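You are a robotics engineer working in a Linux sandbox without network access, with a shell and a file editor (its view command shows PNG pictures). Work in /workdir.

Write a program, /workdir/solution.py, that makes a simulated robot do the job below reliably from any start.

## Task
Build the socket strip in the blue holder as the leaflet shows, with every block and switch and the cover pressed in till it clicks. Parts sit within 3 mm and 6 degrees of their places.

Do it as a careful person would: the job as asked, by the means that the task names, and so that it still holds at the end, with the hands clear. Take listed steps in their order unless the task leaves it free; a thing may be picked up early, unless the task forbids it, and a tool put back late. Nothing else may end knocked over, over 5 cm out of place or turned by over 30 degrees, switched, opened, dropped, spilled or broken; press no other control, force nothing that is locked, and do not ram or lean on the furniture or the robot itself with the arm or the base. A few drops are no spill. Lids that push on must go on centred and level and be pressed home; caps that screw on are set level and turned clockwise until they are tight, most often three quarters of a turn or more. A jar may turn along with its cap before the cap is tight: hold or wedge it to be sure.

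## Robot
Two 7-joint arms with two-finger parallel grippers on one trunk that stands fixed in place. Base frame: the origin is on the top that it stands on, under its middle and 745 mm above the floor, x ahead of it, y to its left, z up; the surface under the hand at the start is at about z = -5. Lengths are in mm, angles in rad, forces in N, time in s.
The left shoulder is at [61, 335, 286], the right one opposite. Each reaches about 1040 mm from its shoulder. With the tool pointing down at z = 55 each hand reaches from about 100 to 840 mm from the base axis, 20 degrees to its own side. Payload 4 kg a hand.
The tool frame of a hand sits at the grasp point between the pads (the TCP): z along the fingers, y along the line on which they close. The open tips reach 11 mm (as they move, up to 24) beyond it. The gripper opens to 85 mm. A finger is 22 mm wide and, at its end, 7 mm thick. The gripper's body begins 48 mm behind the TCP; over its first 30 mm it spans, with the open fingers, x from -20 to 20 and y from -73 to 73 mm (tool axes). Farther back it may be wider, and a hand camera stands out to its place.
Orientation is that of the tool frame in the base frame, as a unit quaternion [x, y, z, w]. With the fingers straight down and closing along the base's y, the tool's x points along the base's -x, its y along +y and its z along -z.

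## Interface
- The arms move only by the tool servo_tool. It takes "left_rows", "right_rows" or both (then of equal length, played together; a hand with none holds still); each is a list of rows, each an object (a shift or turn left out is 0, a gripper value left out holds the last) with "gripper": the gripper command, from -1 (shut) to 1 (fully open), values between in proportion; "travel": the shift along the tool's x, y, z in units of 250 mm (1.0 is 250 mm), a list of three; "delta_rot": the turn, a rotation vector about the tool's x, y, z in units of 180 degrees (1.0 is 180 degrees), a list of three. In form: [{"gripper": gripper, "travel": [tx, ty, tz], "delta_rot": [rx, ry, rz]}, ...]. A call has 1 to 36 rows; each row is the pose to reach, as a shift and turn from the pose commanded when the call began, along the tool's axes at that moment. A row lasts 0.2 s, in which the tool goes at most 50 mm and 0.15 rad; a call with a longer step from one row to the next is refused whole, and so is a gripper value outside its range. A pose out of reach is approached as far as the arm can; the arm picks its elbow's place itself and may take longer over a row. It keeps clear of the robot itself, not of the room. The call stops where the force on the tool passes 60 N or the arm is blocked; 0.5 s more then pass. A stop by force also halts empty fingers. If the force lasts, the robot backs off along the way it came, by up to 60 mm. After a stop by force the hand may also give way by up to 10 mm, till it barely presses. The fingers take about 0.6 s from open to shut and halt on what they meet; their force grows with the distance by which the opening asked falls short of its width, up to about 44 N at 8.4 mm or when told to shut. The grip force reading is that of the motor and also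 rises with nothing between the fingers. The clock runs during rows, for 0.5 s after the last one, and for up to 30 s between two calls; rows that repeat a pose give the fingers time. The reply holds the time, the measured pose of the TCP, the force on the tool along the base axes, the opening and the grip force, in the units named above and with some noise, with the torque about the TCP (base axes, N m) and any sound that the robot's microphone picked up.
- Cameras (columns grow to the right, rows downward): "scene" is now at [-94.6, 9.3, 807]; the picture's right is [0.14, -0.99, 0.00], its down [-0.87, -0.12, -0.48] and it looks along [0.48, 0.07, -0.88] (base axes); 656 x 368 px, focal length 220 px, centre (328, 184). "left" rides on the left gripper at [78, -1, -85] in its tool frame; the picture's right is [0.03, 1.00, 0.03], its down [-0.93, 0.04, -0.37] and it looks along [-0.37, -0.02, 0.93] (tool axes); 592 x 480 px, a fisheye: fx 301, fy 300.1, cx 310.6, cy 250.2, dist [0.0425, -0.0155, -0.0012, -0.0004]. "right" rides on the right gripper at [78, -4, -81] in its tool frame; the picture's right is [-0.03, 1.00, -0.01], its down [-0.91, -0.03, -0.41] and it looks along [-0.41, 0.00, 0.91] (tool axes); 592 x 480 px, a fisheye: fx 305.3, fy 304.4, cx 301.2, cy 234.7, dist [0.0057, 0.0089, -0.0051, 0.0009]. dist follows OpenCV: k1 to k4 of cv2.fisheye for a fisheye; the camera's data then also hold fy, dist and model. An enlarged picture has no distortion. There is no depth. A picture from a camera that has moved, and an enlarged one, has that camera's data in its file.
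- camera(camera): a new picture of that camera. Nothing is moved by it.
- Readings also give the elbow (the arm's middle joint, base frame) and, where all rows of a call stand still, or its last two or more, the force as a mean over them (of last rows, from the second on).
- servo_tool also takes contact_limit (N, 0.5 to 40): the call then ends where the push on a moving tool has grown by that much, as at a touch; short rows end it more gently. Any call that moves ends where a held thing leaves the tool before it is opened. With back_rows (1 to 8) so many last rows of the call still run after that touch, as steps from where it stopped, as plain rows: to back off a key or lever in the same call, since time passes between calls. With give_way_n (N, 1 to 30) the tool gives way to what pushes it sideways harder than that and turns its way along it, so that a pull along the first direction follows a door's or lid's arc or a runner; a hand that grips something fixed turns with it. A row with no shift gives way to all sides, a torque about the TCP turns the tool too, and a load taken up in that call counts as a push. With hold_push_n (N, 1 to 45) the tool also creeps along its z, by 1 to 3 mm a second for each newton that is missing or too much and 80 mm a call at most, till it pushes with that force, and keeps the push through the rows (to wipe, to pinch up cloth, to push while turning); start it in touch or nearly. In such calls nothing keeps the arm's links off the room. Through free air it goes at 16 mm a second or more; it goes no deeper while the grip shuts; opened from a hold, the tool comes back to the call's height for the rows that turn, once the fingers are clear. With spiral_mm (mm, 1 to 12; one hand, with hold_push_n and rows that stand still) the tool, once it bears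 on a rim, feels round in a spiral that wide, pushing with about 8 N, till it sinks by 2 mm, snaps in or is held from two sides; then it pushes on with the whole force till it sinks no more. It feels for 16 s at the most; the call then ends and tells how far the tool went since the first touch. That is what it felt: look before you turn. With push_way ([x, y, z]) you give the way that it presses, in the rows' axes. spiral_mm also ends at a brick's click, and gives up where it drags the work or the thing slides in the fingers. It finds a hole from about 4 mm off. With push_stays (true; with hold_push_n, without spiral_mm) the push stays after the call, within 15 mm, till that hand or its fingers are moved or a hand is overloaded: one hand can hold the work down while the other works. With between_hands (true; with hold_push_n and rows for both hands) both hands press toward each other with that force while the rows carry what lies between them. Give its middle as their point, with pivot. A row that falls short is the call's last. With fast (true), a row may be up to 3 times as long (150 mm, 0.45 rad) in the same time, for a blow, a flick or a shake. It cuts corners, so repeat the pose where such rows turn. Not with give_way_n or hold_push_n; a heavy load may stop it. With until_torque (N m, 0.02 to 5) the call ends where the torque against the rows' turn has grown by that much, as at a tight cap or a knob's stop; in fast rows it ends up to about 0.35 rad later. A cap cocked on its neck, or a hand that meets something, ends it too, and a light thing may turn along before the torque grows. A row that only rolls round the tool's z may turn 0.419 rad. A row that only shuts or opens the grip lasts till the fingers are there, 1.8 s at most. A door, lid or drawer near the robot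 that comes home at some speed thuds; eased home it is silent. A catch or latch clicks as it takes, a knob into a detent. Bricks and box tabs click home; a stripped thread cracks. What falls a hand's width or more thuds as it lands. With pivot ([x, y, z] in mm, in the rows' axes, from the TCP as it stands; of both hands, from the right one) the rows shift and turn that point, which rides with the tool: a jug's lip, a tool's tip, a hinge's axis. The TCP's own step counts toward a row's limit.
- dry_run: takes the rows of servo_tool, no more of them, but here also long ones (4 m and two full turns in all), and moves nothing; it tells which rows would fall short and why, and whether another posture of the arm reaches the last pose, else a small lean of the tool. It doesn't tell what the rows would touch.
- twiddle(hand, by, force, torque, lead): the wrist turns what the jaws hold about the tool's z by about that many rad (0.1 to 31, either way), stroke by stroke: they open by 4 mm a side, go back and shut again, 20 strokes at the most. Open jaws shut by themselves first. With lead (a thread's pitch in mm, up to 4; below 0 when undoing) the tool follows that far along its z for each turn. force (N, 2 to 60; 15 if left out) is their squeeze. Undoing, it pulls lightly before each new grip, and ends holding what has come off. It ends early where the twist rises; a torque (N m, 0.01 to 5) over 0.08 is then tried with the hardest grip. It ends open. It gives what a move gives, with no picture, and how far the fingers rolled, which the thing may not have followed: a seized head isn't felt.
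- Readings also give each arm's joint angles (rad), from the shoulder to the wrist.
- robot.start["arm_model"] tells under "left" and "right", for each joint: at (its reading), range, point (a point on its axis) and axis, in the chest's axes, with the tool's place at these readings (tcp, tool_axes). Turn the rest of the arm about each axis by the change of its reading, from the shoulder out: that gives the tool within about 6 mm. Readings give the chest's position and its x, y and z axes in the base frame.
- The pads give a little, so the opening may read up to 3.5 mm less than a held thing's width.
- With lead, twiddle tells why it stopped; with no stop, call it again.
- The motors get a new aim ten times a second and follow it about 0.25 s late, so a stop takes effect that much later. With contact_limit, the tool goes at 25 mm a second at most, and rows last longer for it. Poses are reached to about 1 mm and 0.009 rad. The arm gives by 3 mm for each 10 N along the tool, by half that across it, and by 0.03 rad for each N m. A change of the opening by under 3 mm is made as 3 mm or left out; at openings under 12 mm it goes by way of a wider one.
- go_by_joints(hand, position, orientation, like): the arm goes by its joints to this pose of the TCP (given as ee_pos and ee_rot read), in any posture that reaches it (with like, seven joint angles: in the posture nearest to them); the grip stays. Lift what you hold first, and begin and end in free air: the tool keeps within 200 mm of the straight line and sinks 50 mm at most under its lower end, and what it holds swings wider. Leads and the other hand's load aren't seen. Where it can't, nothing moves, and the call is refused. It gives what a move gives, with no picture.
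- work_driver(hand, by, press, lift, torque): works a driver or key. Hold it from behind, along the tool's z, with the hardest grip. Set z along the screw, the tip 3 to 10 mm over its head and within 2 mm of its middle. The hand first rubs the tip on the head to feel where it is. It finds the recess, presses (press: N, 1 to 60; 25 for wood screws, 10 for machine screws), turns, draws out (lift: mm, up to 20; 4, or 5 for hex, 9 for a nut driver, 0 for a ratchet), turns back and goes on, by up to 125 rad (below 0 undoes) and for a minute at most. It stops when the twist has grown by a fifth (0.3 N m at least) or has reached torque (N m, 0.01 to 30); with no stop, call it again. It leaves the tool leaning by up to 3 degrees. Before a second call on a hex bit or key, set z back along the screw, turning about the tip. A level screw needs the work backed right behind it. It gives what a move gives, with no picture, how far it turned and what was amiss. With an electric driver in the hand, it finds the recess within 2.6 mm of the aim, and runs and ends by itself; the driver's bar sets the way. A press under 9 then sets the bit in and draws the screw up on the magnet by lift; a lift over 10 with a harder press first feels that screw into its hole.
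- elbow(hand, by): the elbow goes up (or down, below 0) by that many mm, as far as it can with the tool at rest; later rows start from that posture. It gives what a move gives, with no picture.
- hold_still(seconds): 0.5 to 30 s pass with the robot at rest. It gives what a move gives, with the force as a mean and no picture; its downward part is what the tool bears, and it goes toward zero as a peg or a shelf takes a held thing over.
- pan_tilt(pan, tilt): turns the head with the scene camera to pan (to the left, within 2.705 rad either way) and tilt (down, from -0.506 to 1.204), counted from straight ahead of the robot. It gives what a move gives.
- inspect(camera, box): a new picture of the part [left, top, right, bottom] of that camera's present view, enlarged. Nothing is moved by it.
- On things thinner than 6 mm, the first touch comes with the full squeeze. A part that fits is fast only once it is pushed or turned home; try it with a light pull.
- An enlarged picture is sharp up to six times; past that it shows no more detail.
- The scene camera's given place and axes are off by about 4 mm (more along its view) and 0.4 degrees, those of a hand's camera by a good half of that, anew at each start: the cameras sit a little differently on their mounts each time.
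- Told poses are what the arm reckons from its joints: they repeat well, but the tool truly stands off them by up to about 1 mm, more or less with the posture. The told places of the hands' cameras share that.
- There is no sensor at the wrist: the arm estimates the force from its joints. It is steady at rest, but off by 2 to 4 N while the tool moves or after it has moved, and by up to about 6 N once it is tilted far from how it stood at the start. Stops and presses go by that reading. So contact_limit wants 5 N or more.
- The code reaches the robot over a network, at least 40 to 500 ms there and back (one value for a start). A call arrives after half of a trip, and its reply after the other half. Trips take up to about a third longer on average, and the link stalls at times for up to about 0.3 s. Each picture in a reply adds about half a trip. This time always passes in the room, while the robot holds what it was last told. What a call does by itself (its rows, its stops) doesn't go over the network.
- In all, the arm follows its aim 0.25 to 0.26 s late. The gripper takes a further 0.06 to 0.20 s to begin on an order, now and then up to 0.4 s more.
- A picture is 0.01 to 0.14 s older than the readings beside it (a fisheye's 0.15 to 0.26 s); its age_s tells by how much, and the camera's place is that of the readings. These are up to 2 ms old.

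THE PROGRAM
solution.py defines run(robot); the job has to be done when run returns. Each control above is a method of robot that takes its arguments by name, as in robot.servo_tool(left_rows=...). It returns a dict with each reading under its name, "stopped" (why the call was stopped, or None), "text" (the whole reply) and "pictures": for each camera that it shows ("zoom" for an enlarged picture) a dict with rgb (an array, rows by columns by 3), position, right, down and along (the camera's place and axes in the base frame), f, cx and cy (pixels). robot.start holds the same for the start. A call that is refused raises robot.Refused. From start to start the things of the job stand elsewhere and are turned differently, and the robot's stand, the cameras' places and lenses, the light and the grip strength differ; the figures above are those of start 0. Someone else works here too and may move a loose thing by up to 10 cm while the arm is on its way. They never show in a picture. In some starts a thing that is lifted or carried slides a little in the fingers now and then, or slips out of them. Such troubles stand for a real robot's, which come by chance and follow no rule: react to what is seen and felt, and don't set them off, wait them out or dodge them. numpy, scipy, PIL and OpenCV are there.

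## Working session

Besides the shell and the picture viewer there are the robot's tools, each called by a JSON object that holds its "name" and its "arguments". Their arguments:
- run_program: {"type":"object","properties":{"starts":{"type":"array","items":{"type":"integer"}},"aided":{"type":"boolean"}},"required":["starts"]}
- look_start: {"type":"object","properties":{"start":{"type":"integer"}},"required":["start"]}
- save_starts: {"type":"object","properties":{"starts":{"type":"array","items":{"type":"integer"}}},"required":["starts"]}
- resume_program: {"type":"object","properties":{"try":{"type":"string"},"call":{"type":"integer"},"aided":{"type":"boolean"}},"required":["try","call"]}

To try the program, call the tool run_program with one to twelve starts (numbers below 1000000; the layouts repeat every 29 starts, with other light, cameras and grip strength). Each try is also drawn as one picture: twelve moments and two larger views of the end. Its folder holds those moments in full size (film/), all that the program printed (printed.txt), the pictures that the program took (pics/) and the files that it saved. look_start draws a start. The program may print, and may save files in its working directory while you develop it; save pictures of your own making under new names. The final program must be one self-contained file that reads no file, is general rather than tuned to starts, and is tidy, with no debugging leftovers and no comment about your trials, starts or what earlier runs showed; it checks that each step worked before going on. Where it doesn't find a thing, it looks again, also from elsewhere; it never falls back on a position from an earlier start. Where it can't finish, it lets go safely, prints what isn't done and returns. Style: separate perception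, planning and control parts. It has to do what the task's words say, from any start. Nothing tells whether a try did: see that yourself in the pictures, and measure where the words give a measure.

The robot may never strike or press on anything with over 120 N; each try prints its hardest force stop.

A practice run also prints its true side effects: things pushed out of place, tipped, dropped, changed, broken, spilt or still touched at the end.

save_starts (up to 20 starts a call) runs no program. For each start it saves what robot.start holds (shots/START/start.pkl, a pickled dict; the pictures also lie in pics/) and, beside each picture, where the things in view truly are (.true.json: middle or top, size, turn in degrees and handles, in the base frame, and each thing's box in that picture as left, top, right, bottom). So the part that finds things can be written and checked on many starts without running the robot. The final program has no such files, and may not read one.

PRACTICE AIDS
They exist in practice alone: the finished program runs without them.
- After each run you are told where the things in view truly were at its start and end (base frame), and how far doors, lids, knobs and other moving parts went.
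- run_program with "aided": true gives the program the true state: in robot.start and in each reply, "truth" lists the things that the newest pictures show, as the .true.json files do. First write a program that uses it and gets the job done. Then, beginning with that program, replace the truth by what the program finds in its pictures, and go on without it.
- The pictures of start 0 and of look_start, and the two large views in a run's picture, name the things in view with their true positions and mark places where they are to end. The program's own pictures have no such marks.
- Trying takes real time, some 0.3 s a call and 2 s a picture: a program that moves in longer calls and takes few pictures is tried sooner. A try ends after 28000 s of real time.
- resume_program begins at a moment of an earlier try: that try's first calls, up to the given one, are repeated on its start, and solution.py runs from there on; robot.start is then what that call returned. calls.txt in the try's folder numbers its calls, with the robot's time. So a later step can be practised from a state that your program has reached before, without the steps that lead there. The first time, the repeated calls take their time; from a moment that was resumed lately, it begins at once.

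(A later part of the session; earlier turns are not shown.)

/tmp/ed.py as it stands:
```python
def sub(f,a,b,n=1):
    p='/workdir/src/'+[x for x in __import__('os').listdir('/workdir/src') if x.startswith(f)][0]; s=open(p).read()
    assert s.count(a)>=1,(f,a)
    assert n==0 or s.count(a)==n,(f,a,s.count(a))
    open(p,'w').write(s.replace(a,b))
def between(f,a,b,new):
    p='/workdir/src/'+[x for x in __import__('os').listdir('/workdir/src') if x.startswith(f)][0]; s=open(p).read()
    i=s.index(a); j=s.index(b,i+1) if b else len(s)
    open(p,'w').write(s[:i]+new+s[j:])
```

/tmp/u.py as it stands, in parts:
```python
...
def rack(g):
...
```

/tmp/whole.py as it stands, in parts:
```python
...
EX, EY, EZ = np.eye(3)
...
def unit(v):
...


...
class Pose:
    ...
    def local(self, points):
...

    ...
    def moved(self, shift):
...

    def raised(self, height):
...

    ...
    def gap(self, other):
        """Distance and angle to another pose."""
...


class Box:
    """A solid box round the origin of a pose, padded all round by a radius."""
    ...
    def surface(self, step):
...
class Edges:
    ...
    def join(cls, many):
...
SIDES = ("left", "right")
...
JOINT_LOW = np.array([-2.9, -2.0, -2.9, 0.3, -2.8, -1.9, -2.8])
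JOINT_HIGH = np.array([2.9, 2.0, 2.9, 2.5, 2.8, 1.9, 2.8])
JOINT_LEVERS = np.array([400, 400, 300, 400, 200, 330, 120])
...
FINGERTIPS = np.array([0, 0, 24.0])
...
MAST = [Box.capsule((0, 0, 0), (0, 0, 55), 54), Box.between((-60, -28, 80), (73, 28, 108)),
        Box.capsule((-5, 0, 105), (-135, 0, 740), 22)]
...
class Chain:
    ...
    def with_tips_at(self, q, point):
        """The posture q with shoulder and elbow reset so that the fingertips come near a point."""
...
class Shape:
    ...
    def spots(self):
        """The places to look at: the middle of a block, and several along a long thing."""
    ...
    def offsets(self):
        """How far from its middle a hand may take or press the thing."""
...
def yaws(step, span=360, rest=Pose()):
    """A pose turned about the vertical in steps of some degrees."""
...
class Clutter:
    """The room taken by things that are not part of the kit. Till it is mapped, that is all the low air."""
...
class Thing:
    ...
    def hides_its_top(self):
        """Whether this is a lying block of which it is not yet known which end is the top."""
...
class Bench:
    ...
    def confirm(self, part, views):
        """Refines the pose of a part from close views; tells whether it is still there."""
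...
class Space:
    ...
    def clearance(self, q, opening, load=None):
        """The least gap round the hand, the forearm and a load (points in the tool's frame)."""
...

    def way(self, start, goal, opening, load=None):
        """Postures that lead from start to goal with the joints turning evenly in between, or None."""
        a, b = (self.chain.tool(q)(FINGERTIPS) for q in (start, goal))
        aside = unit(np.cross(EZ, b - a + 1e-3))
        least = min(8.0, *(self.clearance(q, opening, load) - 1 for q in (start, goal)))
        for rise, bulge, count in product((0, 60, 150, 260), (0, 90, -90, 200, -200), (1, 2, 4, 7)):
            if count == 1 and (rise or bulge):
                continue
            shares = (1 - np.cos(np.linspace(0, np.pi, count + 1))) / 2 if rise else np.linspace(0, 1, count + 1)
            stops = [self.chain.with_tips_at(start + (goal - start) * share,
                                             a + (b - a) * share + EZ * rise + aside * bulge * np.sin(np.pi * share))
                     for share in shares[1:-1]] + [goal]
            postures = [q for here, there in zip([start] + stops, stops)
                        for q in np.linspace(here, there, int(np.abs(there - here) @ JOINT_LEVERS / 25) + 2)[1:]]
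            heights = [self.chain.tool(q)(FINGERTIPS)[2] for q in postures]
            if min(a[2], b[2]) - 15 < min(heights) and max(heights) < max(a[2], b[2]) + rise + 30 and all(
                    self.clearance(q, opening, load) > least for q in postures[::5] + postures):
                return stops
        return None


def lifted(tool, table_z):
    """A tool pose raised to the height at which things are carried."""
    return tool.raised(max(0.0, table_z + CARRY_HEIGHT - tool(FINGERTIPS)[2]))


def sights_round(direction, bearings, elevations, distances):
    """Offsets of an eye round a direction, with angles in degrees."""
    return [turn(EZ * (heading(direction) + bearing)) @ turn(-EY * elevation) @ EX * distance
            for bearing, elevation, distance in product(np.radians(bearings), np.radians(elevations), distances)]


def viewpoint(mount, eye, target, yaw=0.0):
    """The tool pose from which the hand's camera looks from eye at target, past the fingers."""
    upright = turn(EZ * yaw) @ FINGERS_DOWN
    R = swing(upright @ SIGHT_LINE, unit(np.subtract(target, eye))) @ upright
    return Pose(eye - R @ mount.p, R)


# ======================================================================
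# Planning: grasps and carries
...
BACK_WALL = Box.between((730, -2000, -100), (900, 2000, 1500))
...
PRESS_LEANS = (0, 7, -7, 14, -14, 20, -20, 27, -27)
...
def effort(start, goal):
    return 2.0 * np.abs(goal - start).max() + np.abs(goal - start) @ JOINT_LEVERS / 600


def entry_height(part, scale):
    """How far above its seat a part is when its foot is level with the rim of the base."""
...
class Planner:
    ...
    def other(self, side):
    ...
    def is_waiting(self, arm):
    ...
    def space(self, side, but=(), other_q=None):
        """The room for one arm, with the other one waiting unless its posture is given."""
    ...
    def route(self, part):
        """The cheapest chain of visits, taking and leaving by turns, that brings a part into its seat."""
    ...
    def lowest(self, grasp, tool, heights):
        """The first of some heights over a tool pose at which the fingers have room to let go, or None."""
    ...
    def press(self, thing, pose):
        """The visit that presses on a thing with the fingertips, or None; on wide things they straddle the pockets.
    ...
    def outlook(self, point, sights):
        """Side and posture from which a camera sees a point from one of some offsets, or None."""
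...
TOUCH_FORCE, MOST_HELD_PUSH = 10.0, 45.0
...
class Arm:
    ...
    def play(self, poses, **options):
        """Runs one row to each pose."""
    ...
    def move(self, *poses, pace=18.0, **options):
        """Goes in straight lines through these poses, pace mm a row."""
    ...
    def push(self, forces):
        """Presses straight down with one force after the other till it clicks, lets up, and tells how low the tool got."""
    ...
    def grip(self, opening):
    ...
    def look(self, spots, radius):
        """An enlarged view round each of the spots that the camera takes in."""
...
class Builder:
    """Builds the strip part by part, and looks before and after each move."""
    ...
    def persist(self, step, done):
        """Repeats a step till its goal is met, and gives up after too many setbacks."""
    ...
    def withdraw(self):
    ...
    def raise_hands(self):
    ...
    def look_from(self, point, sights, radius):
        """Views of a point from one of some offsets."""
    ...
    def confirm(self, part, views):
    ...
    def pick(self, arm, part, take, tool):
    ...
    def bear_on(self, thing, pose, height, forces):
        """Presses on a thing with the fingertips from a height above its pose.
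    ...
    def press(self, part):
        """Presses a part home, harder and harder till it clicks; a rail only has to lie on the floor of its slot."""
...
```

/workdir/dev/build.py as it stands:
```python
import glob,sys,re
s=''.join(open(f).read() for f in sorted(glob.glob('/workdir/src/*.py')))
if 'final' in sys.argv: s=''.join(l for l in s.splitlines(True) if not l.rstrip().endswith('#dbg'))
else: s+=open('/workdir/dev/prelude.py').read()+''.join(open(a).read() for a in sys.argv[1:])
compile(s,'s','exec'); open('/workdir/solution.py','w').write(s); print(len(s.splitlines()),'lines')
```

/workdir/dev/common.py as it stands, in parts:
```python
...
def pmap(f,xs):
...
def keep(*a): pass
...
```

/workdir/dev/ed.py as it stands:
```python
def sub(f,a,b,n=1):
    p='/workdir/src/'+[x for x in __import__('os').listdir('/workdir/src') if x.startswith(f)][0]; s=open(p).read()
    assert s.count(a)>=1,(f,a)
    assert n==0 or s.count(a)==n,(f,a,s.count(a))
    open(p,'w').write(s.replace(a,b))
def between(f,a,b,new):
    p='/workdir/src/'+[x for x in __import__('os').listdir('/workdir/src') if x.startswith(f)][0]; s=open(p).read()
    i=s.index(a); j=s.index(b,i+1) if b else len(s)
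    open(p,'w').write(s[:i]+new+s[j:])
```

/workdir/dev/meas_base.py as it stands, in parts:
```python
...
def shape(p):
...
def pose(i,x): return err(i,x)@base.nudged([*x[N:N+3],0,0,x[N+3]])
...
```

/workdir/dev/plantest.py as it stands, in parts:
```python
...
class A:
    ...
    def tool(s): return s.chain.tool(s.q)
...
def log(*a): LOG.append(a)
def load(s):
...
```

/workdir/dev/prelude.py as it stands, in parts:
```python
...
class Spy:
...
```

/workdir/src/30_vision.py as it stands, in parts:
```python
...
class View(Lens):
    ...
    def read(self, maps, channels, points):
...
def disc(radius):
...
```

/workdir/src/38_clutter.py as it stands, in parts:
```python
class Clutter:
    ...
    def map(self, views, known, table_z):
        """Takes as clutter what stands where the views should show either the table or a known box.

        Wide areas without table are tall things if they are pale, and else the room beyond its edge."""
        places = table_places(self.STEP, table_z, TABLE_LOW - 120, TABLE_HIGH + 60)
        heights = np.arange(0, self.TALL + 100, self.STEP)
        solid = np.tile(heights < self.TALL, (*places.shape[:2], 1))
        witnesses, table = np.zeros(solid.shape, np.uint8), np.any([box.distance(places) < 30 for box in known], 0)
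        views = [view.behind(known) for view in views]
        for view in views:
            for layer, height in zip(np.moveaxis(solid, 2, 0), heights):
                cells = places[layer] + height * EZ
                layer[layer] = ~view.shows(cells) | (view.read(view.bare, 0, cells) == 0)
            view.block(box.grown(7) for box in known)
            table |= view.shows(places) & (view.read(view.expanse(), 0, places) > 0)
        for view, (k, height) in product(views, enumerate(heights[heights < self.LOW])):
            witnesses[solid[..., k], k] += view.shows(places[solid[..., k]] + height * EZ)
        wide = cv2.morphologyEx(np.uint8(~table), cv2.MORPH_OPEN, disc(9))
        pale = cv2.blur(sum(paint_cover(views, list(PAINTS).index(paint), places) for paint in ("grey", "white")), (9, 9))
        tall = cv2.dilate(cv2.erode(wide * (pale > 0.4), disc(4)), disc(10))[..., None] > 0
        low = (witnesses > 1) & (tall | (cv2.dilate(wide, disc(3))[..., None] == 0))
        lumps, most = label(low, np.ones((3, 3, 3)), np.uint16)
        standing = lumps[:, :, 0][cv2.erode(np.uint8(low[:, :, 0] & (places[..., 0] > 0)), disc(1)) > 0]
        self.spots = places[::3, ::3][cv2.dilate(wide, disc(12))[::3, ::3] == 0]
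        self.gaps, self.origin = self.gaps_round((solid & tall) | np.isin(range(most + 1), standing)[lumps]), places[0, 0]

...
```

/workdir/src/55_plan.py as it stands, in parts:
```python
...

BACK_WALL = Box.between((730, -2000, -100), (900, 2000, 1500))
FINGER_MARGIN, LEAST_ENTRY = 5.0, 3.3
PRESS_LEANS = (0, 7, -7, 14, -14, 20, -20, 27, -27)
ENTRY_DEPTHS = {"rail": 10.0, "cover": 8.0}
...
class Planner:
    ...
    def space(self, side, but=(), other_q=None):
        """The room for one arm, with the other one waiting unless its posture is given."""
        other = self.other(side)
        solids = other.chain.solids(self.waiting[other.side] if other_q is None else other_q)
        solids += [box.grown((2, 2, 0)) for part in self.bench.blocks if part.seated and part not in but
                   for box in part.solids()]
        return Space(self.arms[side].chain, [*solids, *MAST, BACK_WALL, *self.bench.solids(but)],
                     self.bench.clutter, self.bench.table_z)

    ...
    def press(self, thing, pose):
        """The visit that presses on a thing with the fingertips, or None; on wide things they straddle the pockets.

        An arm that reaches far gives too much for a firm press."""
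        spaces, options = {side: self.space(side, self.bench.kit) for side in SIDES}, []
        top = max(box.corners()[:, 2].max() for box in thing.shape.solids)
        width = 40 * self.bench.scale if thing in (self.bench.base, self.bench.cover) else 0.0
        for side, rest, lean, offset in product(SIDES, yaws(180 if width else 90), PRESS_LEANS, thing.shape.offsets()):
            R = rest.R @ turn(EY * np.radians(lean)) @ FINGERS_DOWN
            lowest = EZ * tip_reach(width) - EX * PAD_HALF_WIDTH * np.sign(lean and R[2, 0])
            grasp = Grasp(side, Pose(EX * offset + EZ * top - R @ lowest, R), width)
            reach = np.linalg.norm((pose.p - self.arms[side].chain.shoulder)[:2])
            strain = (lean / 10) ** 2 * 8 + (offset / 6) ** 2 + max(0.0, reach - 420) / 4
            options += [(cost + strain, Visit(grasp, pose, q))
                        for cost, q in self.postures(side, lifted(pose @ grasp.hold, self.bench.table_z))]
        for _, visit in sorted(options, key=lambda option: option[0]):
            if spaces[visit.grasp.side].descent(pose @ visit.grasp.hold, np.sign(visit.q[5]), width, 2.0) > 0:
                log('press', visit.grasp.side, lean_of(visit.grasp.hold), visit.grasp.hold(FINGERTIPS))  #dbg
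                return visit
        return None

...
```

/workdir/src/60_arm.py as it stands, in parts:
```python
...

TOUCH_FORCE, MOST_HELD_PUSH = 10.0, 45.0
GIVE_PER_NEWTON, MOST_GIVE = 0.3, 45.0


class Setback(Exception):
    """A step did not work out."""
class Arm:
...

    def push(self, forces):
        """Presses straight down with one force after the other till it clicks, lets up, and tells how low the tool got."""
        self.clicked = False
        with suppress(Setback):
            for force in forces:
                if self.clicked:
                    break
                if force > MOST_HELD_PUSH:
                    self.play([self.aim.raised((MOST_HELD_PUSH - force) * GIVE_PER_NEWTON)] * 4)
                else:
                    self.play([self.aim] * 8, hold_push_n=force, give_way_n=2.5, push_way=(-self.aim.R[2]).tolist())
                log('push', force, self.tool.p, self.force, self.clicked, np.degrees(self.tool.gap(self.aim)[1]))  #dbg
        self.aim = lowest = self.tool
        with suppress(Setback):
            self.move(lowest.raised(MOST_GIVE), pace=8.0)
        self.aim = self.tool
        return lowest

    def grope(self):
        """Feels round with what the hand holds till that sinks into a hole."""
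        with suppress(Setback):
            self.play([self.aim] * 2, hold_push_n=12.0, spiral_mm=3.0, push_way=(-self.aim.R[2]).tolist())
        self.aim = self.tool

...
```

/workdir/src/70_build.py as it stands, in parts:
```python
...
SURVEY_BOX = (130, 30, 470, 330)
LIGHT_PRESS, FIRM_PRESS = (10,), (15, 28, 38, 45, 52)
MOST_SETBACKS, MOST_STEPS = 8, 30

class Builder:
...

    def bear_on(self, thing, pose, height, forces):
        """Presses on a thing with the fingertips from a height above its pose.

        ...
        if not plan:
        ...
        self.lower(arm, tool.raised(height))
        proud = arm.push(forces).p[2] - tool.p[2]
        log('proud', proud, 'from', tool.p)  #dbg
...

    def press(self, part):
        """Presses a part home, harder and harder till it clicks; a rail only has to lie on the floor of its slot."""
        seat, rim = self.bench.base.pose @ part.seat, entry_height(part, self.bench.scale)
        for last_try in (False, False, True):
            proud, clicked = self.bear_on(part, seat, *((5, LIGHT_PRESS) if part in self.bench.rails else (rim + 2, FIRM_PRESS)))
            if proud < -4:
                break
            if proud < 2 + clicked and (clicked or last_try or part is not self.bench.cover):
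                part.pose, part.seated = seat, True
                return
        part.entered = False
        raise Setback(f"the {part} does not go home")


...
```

View /workdir/runs/022_start7/film.png

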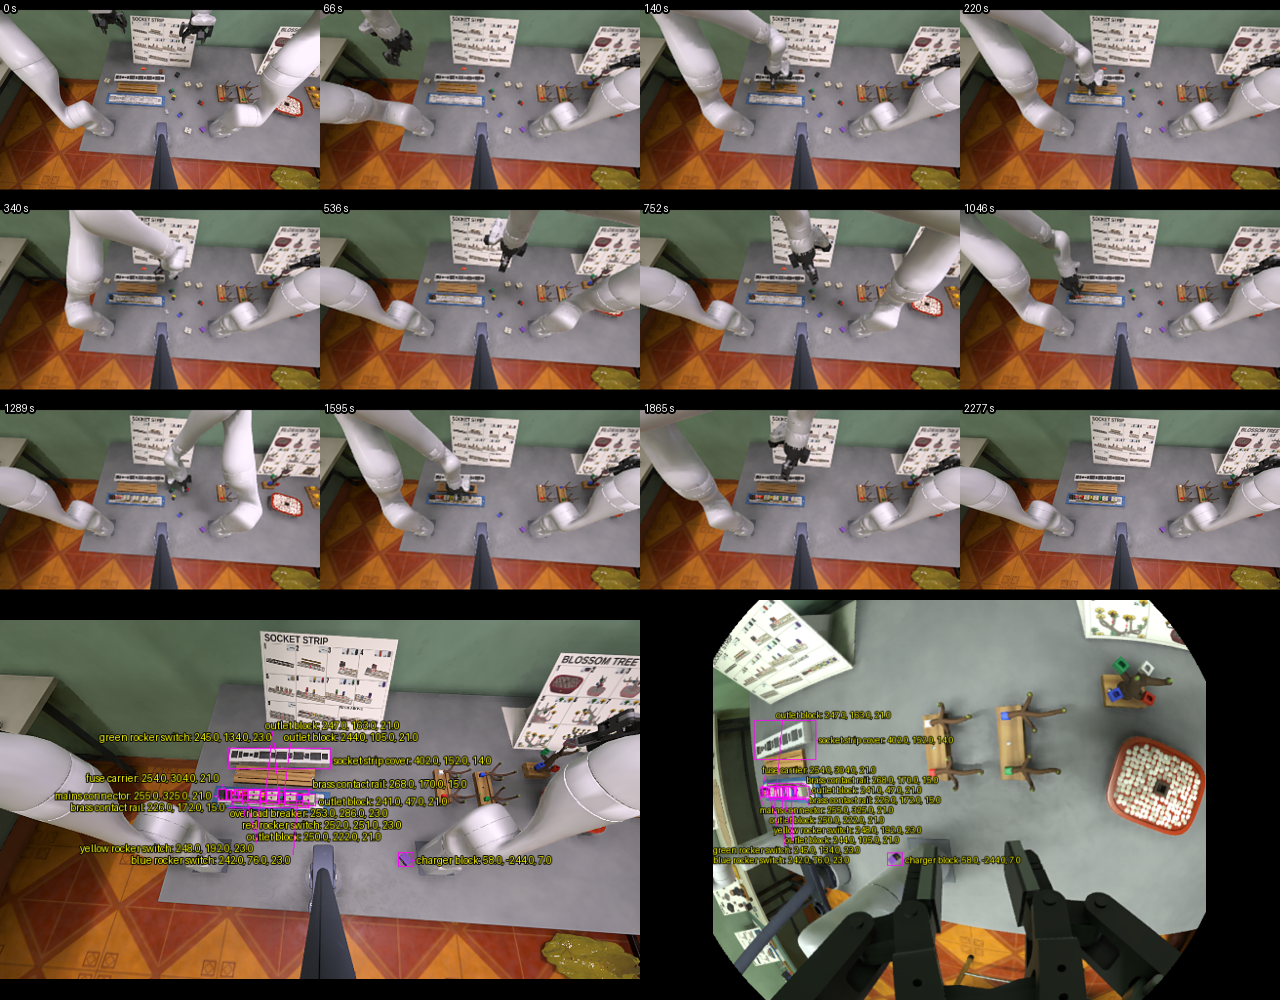

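```bash
cd /workdir && cat dev/plantest.py dev/mkbench.py dev/common.py; ls data | head -40
```

```text
exec(open('/workdir/dev/common.py').read())
class A:
    def __init__(s,h,m): s.side=h; s.chain=Chain(h); s.mount=m
    @property
    def tool(s): return s.chain.tool(s.q)
LOG=[]
def log(*a): LOG.append(a)
def load(s):
    b=pickle.load(open(f'/workdir/data/bench{s%12}.pkl','rb')); arms={h:A(h,b.mounts[h]) for h in SIDES}
    P=Planner(b,arms); rng=np.random.default_rng(s)
    for h in SIDES: arms[h].q=P.waiting[h]
    b.assign_seats(SWITCH_COLOURS); b.touched=True
    for p in b.blocks: p.pose.p[2]=b.table_z+np.abs(p.pose.R[2])@p.shape.half
    if s>=12:
        if s>=36:
            g=Pose(np.array([rng.uniform(165,290),np.clip(b.base.pose.p[1]+rng.uniform(-20,60),100,440),b.base.pose.p[2]]),turn(EZ*np.radians(rng.uniform(-97,-83))))@b.base.pose.inverse()
            for t in [b.base,b.rack,b.cover,b.leaflet]+b.rails: t.pose=g@t.pose
        places=[p.pose.p*[1,1,0] for p in b.blocks]; rng.shuffle(places)
        for p in b.blocks: p.pose=None
        for p,c in zip(b.blocks,places):
            sp=P.space('left'); R=block_rests(p.shape)
            for k in range(999):
                r=R[rng.integers(12)] if rng.random()<(.8 if p.kind=='outlet' else .25) else R[rng.integers(12,len(R))]
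                r=r.turned(EZ*rng.uniform(0,7)).moved(c+[*rng.normal(0,.5*k,2),b.table_z]); pts=p.shape.body.placed(r).surface(6)
                if sp.gaps(pts).min()>9 and r.p[0]>5 and min(x.distance(pts).min() for x in Chain('left').column)>25: break
            p.pose=r
    return b,P,arms
def short(r): return ''.join(v.grasp.side[0].upper()*(i%2==0)+'>'*(i%2)+str(round(lean_of(v.pose@v.grasp.hold))) for i,v in enumerate(r)) if r else 'NONE'
def f(s):
    b,P,arms=load(s); out=[]; n=0; T=time.time(); right=0
    for p in b.order:
        t=time.time(); r=P.route(p); t=time.time()-t; was=p.pose.p.round()
        if r: h=r[-1].grasp.side; arms[h].q=r[-1].q; P.other(h).q=P.waiting[P.other(h).side]; n+=len(r)//2
        p.pose=b.base.pose@p.seat; pr=P.press(p,p.pose); p.seated=p.entered=True
        if pr: h=pr.grasp.side; arms[h].q=pr.q; P.other(h).q=P.waiting[P.other(h).side]; right+=h=='right'
        if not r or not pr or t>8 or len(r)>6 or 'v' in sys.argv: out.append(f"{p}{was[:2].astype(int) if not r else ''}:{short(r)}({t:.0f}s)p{pr and pr.grasp.side[0]}{pr and round(lean_of(pr.grasp.hold))}")
    print(s,b.base.pose.p[:2].round(),n,'carries',right,'right presses',f'{time.time()-T:.0f}s',' '.join(out),flush=True)
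if __name__=='__main__':
    a=[int(a) for a in sys.argv[1:] if a!='v']; pmap(f,range(*a) if len(a)==2 else a)
exec(open('/workdir/dev/common.py').read())
def log(*a): pass
def f(s):
    views,tr=S(s); b=Bench(); t=time.time(); ok=b.take_stock(views); d=U(f'/workdir/data/s{s}.pkl')
    b.mounts={h:d['cal'][h][3] for h in SIDES}; b.views=None
    pickle.dump(b,open(f'/workdir/data/bench{s}.pkl','wb'))
    print(s,ok,round(time.time()-t),b.base.pose.p.round(),round(np.degrees(heading(b.base.pose.R[:,0]))),'rack',b.rack.pose.p.round(),'cover',b.cover.pose.p.round(),round(b.scale,3),[str(p) for p in b.parts if not p.pose],flush=True)
    return topmap(b,views)
ss=[int(a) for a in sys.argv[1:]] or range(12)
mont(pmap(f,ss),3,sc=.75,names=ss)
import os; os.environ["OMP_NUM_THREADS"]=os.environ["OPENBLAS_NUM_THREADS"]="1"
import glob,pickle,json,sys,os,time
_src=''.join(open(f).read() for f in sorted(glob.glob('/workdir/src/*.py')))
open('/tmp/whole.py','w').write(_src)
exec(compile(_src,'/tmp/whole.py','exec'))
np.set_printoptions(precision=2,suppress=True,linewidth=170)
def L(f): 
    p=pickle.load(open(f,'rb'))['pictures']; return p.get('zoom') or list(p.values())[0]
def draw(img,view,pts,col=(0,255,0),r=1):
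    for u,v in view.project(pts): 
        if abs(u)<5000 and abs(v)<5000: cv2.circle(img,(int(round(u*8)),int(round(v*8))),int(r*8),col,-1,cv2.LINE_AA,3)
    return img
def img(view): return np.ascontiguousarray(view.rgb.clip(0,255).astype(np.uint8))
def mont(ims,n,out='/tmp/m.png',sc=1,names=None):
    H=max(i.shape[0] for i in ims); W=max(i.shape[1] for i in ims); t=[]
    for k,i in enumerate(ims):
        a=np.zeros((H,W,3),np.uint8); a[:i.shape[0],:i.shape[1]]=i if i.ndim==3 else i[...,None]
        a=cv2.resize(a,None,fx=sc,fy=sc,interpolation=cv2.INTER_AREA if sc<1 else cv2.INTER_CUBIC)
        if names: cv2.putText(a,str(names[k]),(3,14),0,0.45,(0,0,0),3);cv2.putText(a,str(names[k]),(3,14),0,0.45,(255,255,0),1)
        t.append(a)
    while len(t)%n: t.append(t[0]*0)
    cv2.imwrite(out,np.vstack([np.hstack(t[i:i+n]) for i in range(0,len(t),n)])[...,::-1])
def tri(obs):
    A=np.zeros((3,3)); b=np.zeros(3); rays=[]
    for v,px in obs:
        d=unit(v.camera.R@np.append((np.array(px,float)-v.centre)/v.f,1)); M=np.eye(3)-np.outer(d,d); A+=M; b+=M@v.camera.p; rays.append((M,v.camera.p))
    p=np.linalg.solve(A,b); return p,max(np.linalg.norm(M@(p-c)) for M,c in rays)
def drawbox(im,v,box,col=(0,255,0)):
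    c=v.project(box.corners())
    for i in range(8):
        for j in(1,2,4):
            if not i&j and np.abs(c[[i,i|j]]).max()<5000: cv2.line(im,tuple((c[i]*8).astype(int).tolist()),tuple((c[i|j]*8).astype(int).tolist()),col,1,cv2.LINE_AA,3)
    return im
def truth_of(d):
    th={}
    for r in [v[2] for v in d['views']]+[d['zoom'],d['scene']]:
        for t in r.get('truth',[]): th[(t['name'],tuple(t['centre']))]=t
    return list(th.values())
def unflat(o):
    if isinstance(o,dict):
        d={k:unflat(x) for k,x in o.items()}
        if '__c' in d:
            c=globals()[d.pop('__c')]; r=c.__new__(c); r.__dict__.update(d)
            if 'rgb' in d: r.rgb=r.rgb.astype(np.uint8); r.softened={}
            if 'blockers' in d:
                r.side=r.source; r.depths=np.full(r.size[::-1]//2+1,np.inf,np.float32)
            return r
        return d
    if isinstance(o,list): return [unflat(x) for x in o]
    return o
def U(f): return unflat(pickle.load(open(f,'rb')))
def S(s):
    d=U(f'/workdir/data/s{s}.pkl')
    for h in('left','right'):
        v,tool,op,mount=d['cal'][h]; v.tool=tool; x,sh=camera_error(v,op)
        for w in d['views']:
            if w.source==h: w.tool=w.camera@mount.inverse(); w.camera=w.camera.nudged(x); w.block(w.blockers)
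    th={(t['name'],tuple(t['centre'])):t for t in d['truth']}
    return d['views'][:8],list(th.values())
def pmap(f,xs):
    import multiprocessing as mp
    cv2.setNumThreads(1)
    with mp.get_context('fork').Pool(2) as p: return p.map(f,xs,1)
def S1(s):
    views,tr=S(s); cams,*r=pickle.load(open(f'/tmp/st{s}.pkl','rb'))
    for v,c in zip(views,cams): v.camera=c
    return views,tr,*r

def topmap(b,views):
    c=b.clutter; h=((c.gaps<0)*np.arange(1,c.gaps.shape[2]+1)).max(2)*c.STEP
    pl=table_places(2,b.table_z,TABLE_LOW-120,TABLE_HIGH+60); num=0;den=1e-9
    for v in views:
        w=v.within(v.project(pl),2)*(v.shows(pl)+.02)*(v.camera.p[2]/np.linalg.norm(pl-v.camera.p,axis=-1))**60; num=num+w[...,None]*v.sample(v.project(pl)); den=den+w[...,None]
    im=(num/np.maximum(den-1e-9,1e-30)).astype(np.uint8); H=cv2.resize(h,im.shape[1::-1],interpolation=0); col=cv2.applyColorMap(np.clip(H*.9,0,255).astype(np.uint8),cv2.COLORMAP_JET)[...,::-1]
    im[H>0]=im[H>0]*.4+col[H>0]*.6
    for t in [b.leaflet]+b.kit:
        for bx in t.solids()[:1]: cv2.polylines(im,[cv2.convexHull(((bx.corners()[:,:2]-pl[0,0,:2])/2)[:,::-1].round().astype(np.int32))],True,(0,255,0))
    return im[::-1,::-1]
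def report(b,tr):
    out=[]
    for p in b.blocks+[b.cover]:
        T=np.array([t['centre'] for t in tr if (p.colour or p.kind)+' ' in t['name']+' '])
        out.append(p.pose.p-T[np.linalg.norm(T-p.pose.p,axis=1).argmin()] if p.pose else np.ones(3)*99)
    out=np.array(out); e=np.linalg.norm(out,axis=1); return out.mean(0),e.max().round(1),str((b.blocks+[b.cover])[e.argmax()])
def log(*a): print(*[round(float(x),2) if isinstance(x,(float,np.floating)) else x for x in a],flush=True)
def keep(*a): pass
def K(run,n):
    f=glob.glob(f'/workdir/runs/{run}/k{int(n):03d}*.pkl')[0]; d=U(f); d['kind']=os.path.basename(f)[4:-4]
    for v in d['views']: v.depths=v.depths.astype(np.float32)
    return d
def shape_of(name,scale):
    w=name.split(); return (rail_shape() if name=='rail' else cover_shape() if name=='cover' else block_shape(w[-1],w[0] if len(w)>1 else None)).at_scale(scale)
def overlay(v,shape,pose,col=(0,255,0),im=None): return draw(img(v) if im is None else im,v,pose(shape.edges_in(v,pose).points),col,1.2)
bench0.pkl
bench1.pkl
bench10.pkl
bench11.pkl
bench2.pkl
bench3.pkl
bench4.pkl
bench5.pkl
bench6.pkl
bench7.pkl
bench8.pkl
bench9.pkl
s0.pkl
s1.pkl
s10.pkl
s11.pkl
s2.pkl
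s3.pkl
s4.pkl
s5.pkl
s6.pkl
s7.pkl
s8.pkl
s9.pkl
```

```bash
cd /workdir && cat > /tmp/e.py <<'E'
exec(open('/workdir/dev/ed.py').read())
sub('60','''TOUCH_FORCE, MOST_HELD_PUSH = 10.0, 45.0
GIVE_PER_NEWTON, MOST_GIVE = 0.3, 45.0
''','''TOUCH_FORCE, MOST_HELD_PUSH = 10.0, 45.0
LIGHT_PRESS, FAIR_PRESS, FIRM_PRESS = 16, 24, 52
PRESS_STAGES = (8, 12, 16, 20, 24, 28, 33, 39, 45, 52)
GIVE_PER_NEWTON, MOST_GIVE = 0.3, 45.0
''')
between('60','    def push(self, forces):','    def grope','''    def push(self, most):
        """Presses straight down, harder and harder up to a force or till it clicks, and tells how low the tool got.

        The arm bends aside under load, which would wedge a block, so each stage takes that out; the last one rocks."""
        self.clicked, spot = False, self.aim(FINGERTIPS)
        with suppress(Setback):
            for force in PRESS_STAGES:
                if self.clicked or force > most:
                    break
                aim = self.aim.moved((spot - self.tool(FINGERTIPS)) * (0.8, 0.8, 0))
                if force > MOST_HELD_PUSH:
                    aim = aim.raised((MOST_HELD_PUSH - force) * GIVE_PER_NEWTON)
                    self.play([aim] * 3 + [aim.moved(way(3 * EX)) for way in yaws(30)] + [aim] * 2)
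                else:
                    self.play([aim] * 5, hold_push_n=force, push_way=(-aim.R[2]).tolist())
                log('push', force, self.tool.p, self.force, self.clicked, np.degrees(self.tool.gap(self.aim)[1]))  #dbg
        self.aim = lowest = self.tool
        with suppress(Setback):
            self.move(lowest.raised(MOST_GIVE), pace=8.0)
        self.aim = self.tool
        return lowest

''')
sub('70','''LIGHT_PRESS, FIRM_PRESS = (10,), (15, 28, 38, 45, 52)
''','')
sub('70','def bear_on(self, thing, pose, height, forces):','def bear_on(self, thing, pose, height, force):')
sub('70','arm.push(forces)','arm.push(force)')
between('70','        seat, rim = self.bench.base.pose @ part.seat, entry','        part.entered = False','''        seat, rim = self.bench.base.pose @ part.seat, entry_height(part, self.bench.scale)
        for tries_left in (2, 1, 0):
            force = FAIR_PRESS if part in self.bench.rails and tries_left == 2 else FIRM_PRESS
            proud, clicked = self.bear_on(part, seat, rim + 1, force)
            if proud < -4:
                break
            if proud < 2 + clicked and (clicked or not tries_left or part is not self.bench.cover):
                part.pose, part.seated = seat, True
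                return
''')
sub('55','product(SIDES, yaws(180 if width else 90), PRESS_LEANS, thing.shape.offsets()):','product(SIDES, rests, PRESS_LEANS, thing.shape.offsets()):')
sub('55','''        for side, rest, lean, offset in product(SIDES, rests''','''        rests = yaws(90 if thing in self.bench.blocks else 180)
        for side, rest, lean, offset in product(SIDES, rests''')
E
python /tmp/e.py
cat > dev/waytest.py <<'E'
exec(open('/workdir/dev/plantest.py').read().split("if __name__")[0])
def g(s):
    b,P,arms=load(s); out=[]; n=[0,0]; T=time.time()
    def steer(h,q,tag,opening=45,load=None):
        t=time.time(); sp=P.space(h,other_q=P.other(h).q); w=sp.way(arms[h].q,q,opening,load); t=time.time()-t; n[0]+=1; n[1]+=t
        if w is None or t>10:
            out.append(f"{tag}:{h[0]}{'NONE' if w is None else len(w)}({t:.0f}s)")
            if w is None: pickle.dump((sp,arms[h].q,q,opening,load),open(f'/tmp/way_{s}_{n[0]}.pkl','wb'))
        arms[h].q=q
    def go(h,q,tag,*a):
        o=P.other(h)
        if not P.is_waiting(o): steer(o.side,P.waiting[o.side],tag+'/park')
        steer(h,q,tag,*a)
    for p in b.order:
        if p.hides_its_top():
            for e in (1,-1):
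                o=P.outlook(p.pose.p,sights_round(e*p.pose.R[:,2],(25,-25,45,-45),(45,35),(230,300)))
                if o: go(*o,f'{p}/look')
        r=P.route(p)
        if not r: out.append(f'{p}:noroute')
        for a,c in zip((r or [])[::2],(r or [])[1::2]):
            p.pose=a.pose; go(a.grasp.side,a.q,f'{p}/take'); p.pose=None
            go(a.grasp.side,c.q,f'{p}/carry',a.grasp.width,a.grasp.hold.local(p.shape.body.surface(12)))
        p.pose=b.base.pose@p.seat; pr=P.press(p,p.pose); p.seated=p.entered=True
        if pr: go(pr.grasp.side,pr.q,f'{p}/press')
    print(s,n[0],'ways',f'{n[1]:.0f}s of {time.time()-T:.0f}s',' '.join(out),flush=True)
a=[int(a) for a in sys.argv[1:]]; pmap(g,range(*a) if len(a)==2 else a)
E
timeout 570 python dev/waytest.py 0 16
```

```text
0 95 ways 4s of 24s 
1 102 ways 7s of 26s red switch/look:rNONE(1s) red switch/look:rNONE(1s)
2 99 ways 5s of 25s 
3 95 ways 6s of 29s fuse/carry:lNONE(1s)
4 99 ways 7s of 31s cover/carry:lNONE(1s)
5 99 ways 4s of 38s 
6 98 ways 8s of 25s lamp/carry:lNONE(1s) blue switch/look:rNONE(1s) blue switch/take:rNONE(1s)
7 100 ways 5s of 32s charger/look:lNONE(1s) charger/take:lNONE(1s)
8 104 ways 6s of 28s lamp/carry:lNONE(1s)
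10 95 ways 3s of 21s 
9 103 ways 5s of 33s 
12 89 ways 5s of 27s breaker/look:lNONE(1s) breaker/take:lNONE(1s)
11 105 ways 4s of 34s 
13 88 ways 6s of 23s fuse/take:rNONE(1s)
14 86 ways 4s of 21s lamp/carry:lNONE(1s)
15 95 ways 3s of 24s 
```

```bash
cd /workdir && cat > /tmp/e.py <<'E'
exec(open('/workdir/dev/ed.py').read())
between('50','    def way(self','def lifted','''    def way(self, start, goal, opening, load=None):
        """Postures that lead from start to goal with the joints turning evenly in between, or None."""
        a, b = (self.chain.tool(q)(FINGERTIPS) for q in (start, goal))
        least = min(8.0, *(self.clearance(q, opening, load) - 1 for q in (start, goal)))

        def is_free(stops, rise=260):
            postures = [q for here, there in zip(stops, stops[1:])
                        for q in np.linspace(here, there, int(stride(here, there) / 25) + 2)[1:]]
            heights = [self.chain.tool(q)(FINGERTIPS)[2] for q in postures]
            return min(a[2], b[2]) - 15 < min(heights) and max(heights) < max(a[2], b[2]) + rise + 30 and all(
                self.clearance(q, opening, load) > least for q in postures[::5] + postures)

        aside = unit(np.cross(EZ, b - a + 1e-3))
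        for rise, bulge, legs in product((0, 60, 150, 260), (0, 90, -90, 200, -200), (1, 2, 4, 7)):
            shares = (1 - np.cos(np.linspace(0, np.pi, legs + 1))) / 2 if rise else np.linspace(0, 1, legs + 1)
            stops = [self.chain.with_tips_at(start + (goal - start) * share,
                                             a + (b - a) * share + EZ * rise + aside * bulge * np.sin(np.pi * share))
                     for share in shares[1:-1]] + [goal]
            if (legs > 1 or not (rise or bulge)) and is_free([start] + stops, rise):
                return stops
        return self.winding_way(start, goal, is_free)

    def winding_way(self, start, goal, is_free):
        """Grows random branches from both ends till two of them meet."""
        random, trees = np.random.default_rng(0), ([[start]], [[goal]])
        for turn_of in (0, 1) * 600:
            target = random.uniform(JOINT_LOW, JOINT_HIGH) * (1, 1, 0, 1, 1, 1, 1)
            branch = min(trees[turn_of], key=lambda branch: stride(branch[-1], target))
            tips = self.chain.tool(branch[-1])(FINGERTIPS) + random.normal(40 * EZ, 60)
            q = self.chain.with_tips_at(branch[-1] + np.clip(target - branch[-1], -1, 1) * random.random(7), tips)
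            if is_free([branch[-1], q]):
                trees[turn_of].append(branch + [q])
                out, back = (min(tree, key=lambda branch: stride(branch[-1], q)) for tree in trees)
                if is_free([out[-1], back[-1]]):
                    stops = out + back[::-1]
                    for k in range(len(stops) - 2, 0, -1):
                        if is_free([stops[k - 1], stops[k + 1]]):
                            del stops[k]
                    return stops[1:]
        return None


def stride(start, goal):
    """About how far the parts of an arm go between two postures."""
    return np.abs(goal - start) @ JOINT_LEVERS


''')
sub('55','np.abs(goal - start) @ JOINT_LEVERS / 600','stride(start, goal) / 600')
E
python /tmp/e.py; cat > dev/way1.py <<'E'
exec(open('/workdir/dev/common.py').read())
for f in sorted(glob.glob('/tmp/way_*.pkl')):
    sp,a,b,op,load=pickle.load(open(f,'rb')); t=time.time(); w=sp.way(a,b,op,load)
    print(f[9:-4],a.round(1),b.round(1),*[sp.chain.tool(q)(FINGERTIPS).round() for q in (a,b)],*[round(sp.clearance(q,op,load)) for q in (a,b)],w and len(w),round(time.time()-t,1))
E
python dev/way1.py | tr -s ' '
```

```text
12_21 [-0.9 0.3 0. 2.1 -0.9 0.6 -1. ] [-2.3 1.2 0. 1.3 -2.3 -1.6 0.3] [185. -84. 162.] [ -23. -144. 64.] 30 30 4 2.8
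12_22 [-2.3 1.2 0. 1.3 -2.3 -1.6 0.3] [-1. 0.8 0. 1.5 -0.7 1.2 2.3] [ -23. -144. 64.] [ 161. -162. 90.] 30 30 None 12.9
13_17 [0.9 0.6 0. 1.9 0.1 1.2 0.1] [ 2.2 0.7 0. 2.5 2.2 -0.9 0. ] [ 197. -106. 107.] [ 156. -131. 86.] 30 30 2 1.0
14_36 [-1.1 0.6 0. 2.3 -0.5 1. -0.2] [-0.5 0.7 0. 2.3 2.1 -0.9 -0.2] [ 23. 143. 85.] [149. 18. 85.] 30 30 3 1.1
1_54 [1.4 0.9 0. 1. 0. 1.2 1.3] [ 2.3 0.7 0. 1.6 -0.6 1.3 0.8] [187. 286. 86.] [-42. 55. 136.] 18 17 7 10.2
1_55 [ 2.3 0.7 0. 1.6 -0.6 1.3 0.8] [1.1 0.6 0. 1.8 0.5 1.1 0.7] [-42. 55. 136.] [112. 70. 109.] 17 30 None 11.4
3_24 [-2.5 0.5 0. 2.3 0.5 1. 0.2] [-0.6 0.7 0. 2.2 1.9 -0.9 -0.3] [ 15. 142. 98.] [148. -54. 98.] 30 30 3 1.3
4_98 [-0.5 0.5 0. 1.9 0.4 0.9 -2.4] [-0.7 0.3 0. 2.4 -2.8 -0.7 0.5] [412. 248. 91.] [244. 270. 91.] 30 30 2 2.1
6_40 [-2.5 0.5 0. 2.1 -0.1 1. -0.1] [0.3 0.4 0. 2.4 0.1 0.9 0.1] [-128. 227. 87.] [176. 401. 87.] 30 21 2 1.4
6_79 [1.2 1. 0. 1.1 0.3 1.6 1. ] [ 2.4 0.8 0. 1.7 -0.8 1.3 1.1] [143. 166. 108.] [-26. 83. 104.] 30 22 5 3.1
6_80 [ 2.4 0.8 0. 1.7 -0.8 1.3 1.1] [ 1.5 0.6 0. 1.7 -0. 0.8 1.9] [-26. 83. 104.] [113. 136. 87.] 22 30 4 7.3
7_92 [-1. 0.6 0. 1.6 -0.8 1.1 0.1] [-2.4 1. 0. 1.5 0.9 1.3 -1.1] [ 155. -184. 153.] [ -81. -177. 112.] 30 30 None 14.2
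7_93 [-2.4 1. 0. 1.5 0.9 1.3 -1.1] [-1.2 0.7 0. 1.7 -1.1 0.8 -1. ] [ -81. -177. 112.] [ 61. -242. 93.] 30 13 5 8.5
8_38 [-0.4 0.5 0. 2.4 -1.2 0.8 -0.3] [-2.6 0.7 0. 2.5 -2.5 -0.9 0. ] [206. 37. 89.] [ 88. 178. 89.] 30 30 2 2.6
```

```bash
cd /workdir && cat > /tmp/e.py <<'E'
exec(open('/workdir/dev/ed.py').read())
sub('55','''BACK_WALL = Box.between((730, -2000, -100), (900, 2000, 1500))
''','''BACK_WALL = Box.between((730, -2000, -100), (900, 2000, 1500))
BEHIND_MAST = Box.between((-900, -15, -100), (-30, 15, 1500))
''')
sub('55','*MAST, BACK_WALL, *self','*MAST, BEHIND_MAST, BACK_WALL, *self')
sub('38','''        self.spots = places[::3, ::3][cv2.dilate(wide, disc(12))[::3, ::3] == 0]''','''        self.spots = places[::3, ::3][((cv2.dilate(wide, disc(12)) == 0) & (places[..., 0] > 20))[::3, ::3]]''')
E
python /tmp/e.py; rm /tmp/way_*; sed -i 's/b.assign_seats(SWITCH_COLOURS); b.touched=True/b.assign_seats(SWITCH_COLOURS); b.touched=True; b.clutter.spots=b.clutter.spots[b.clutter.spots[:,0]>20]/' dev/plantest.py; timeout 570 python dev/waytest.py 0 30 | grep ":"
```

```text
19 95 ways 6s of 39s fuse:noroute
```

```bash
cd /workdir && cat > dev/exp_drop.py <<'E'

def run(robot):
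    robot = Spy(robot); B = Builder(robot); b = B.bench
    rng = np.random.default_rng(int(abs(sum(robot.start['left_ee_pos']) * 10)))
    for arm in B.arms.values():
        with suppress(Setback):
            arm.move(arm.aim.raised(max(0.0, Clutter.TALL + 70 - arm.aim.p[2])))
    B.persist(B.survey, lambda: b.base.pose); B.persist(B.touch_base, lambda: b.touched); B.persist(B.read_leaflet, lambda: b.order)
    mode = rng.random()
    if mode < .3: built, dropped = [], b.order[:2]
    else:
        k = rng.permutation(13); built = b.order[:2] + [b.order[2 + i] for i in sorted(k[:rng.integers(2, 7)])]; dropped = [b.order[2 + i] for i in k[7:]]
    for part in built:
        B.planner.shunned.clear(); B.persist(partial(B.advance, part), lambda: part.seated)
    for part in dropped + [b.cover]:
        try:
            B.planner.shunned.clear()
            take = B.planner.route(part)[0]; g = take.grasp; arm = B.go(g.side, take.q); arm.grip(max(g.opening, 45))
            B.confirm(part, arm.look(part.pose(part.shape.spots()), 40))
            B.pick(arm, part, take, part.pose @ g.hold); origin, part.pose = part.pose, None; B.rise(arm)
            seat = (b.base.pose @ part.seat).p
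            for _ in range(30):
                u = rng.random()
                p = origin.p + (seat - origin.p) * rng.uniform(.1, 1) if part not in b.blocks else seat if u < .2 else b.base.pose([rng.uniform(-170, 170), rng.uniform(-45, 45), 0]) if u < .75 else b.rack.pose.p + [rng.uniform(-40, 100), rng.uniform(-140, 140), 0]
                o = B.planner.postures(g.side, arm.aim.moved((p - origin.p) * [1, 1, 0]))
                load = g.hold.local(part.shape.body.surface(12))
                if o and B.planner.space(g.side).clearance(o[0][1], g.opening, load) > 5: break
            B.go(g.side, o[0][1], load); arm.grip(g.width + 4); robot.hold_still(seconds=1.5)
            spot = np.array([*p[:2], b.table_z + 20]); views = []
            for rest in yaws(90):
                with suppress(Setback):
                    views += B.look_from(spot, sights_round(rest((1, 1, 0)), (0, 25, -25), (60, 72), (280, 340)), 100)
            keep('drop', views, (str(part), spot, b))
        except Setback as e:
            log('SETBACK', e); B.raise_hands()
    B.withdraw()
E
python dev/build.py dev/exp_drop.py
```

```text
2136 lines
```

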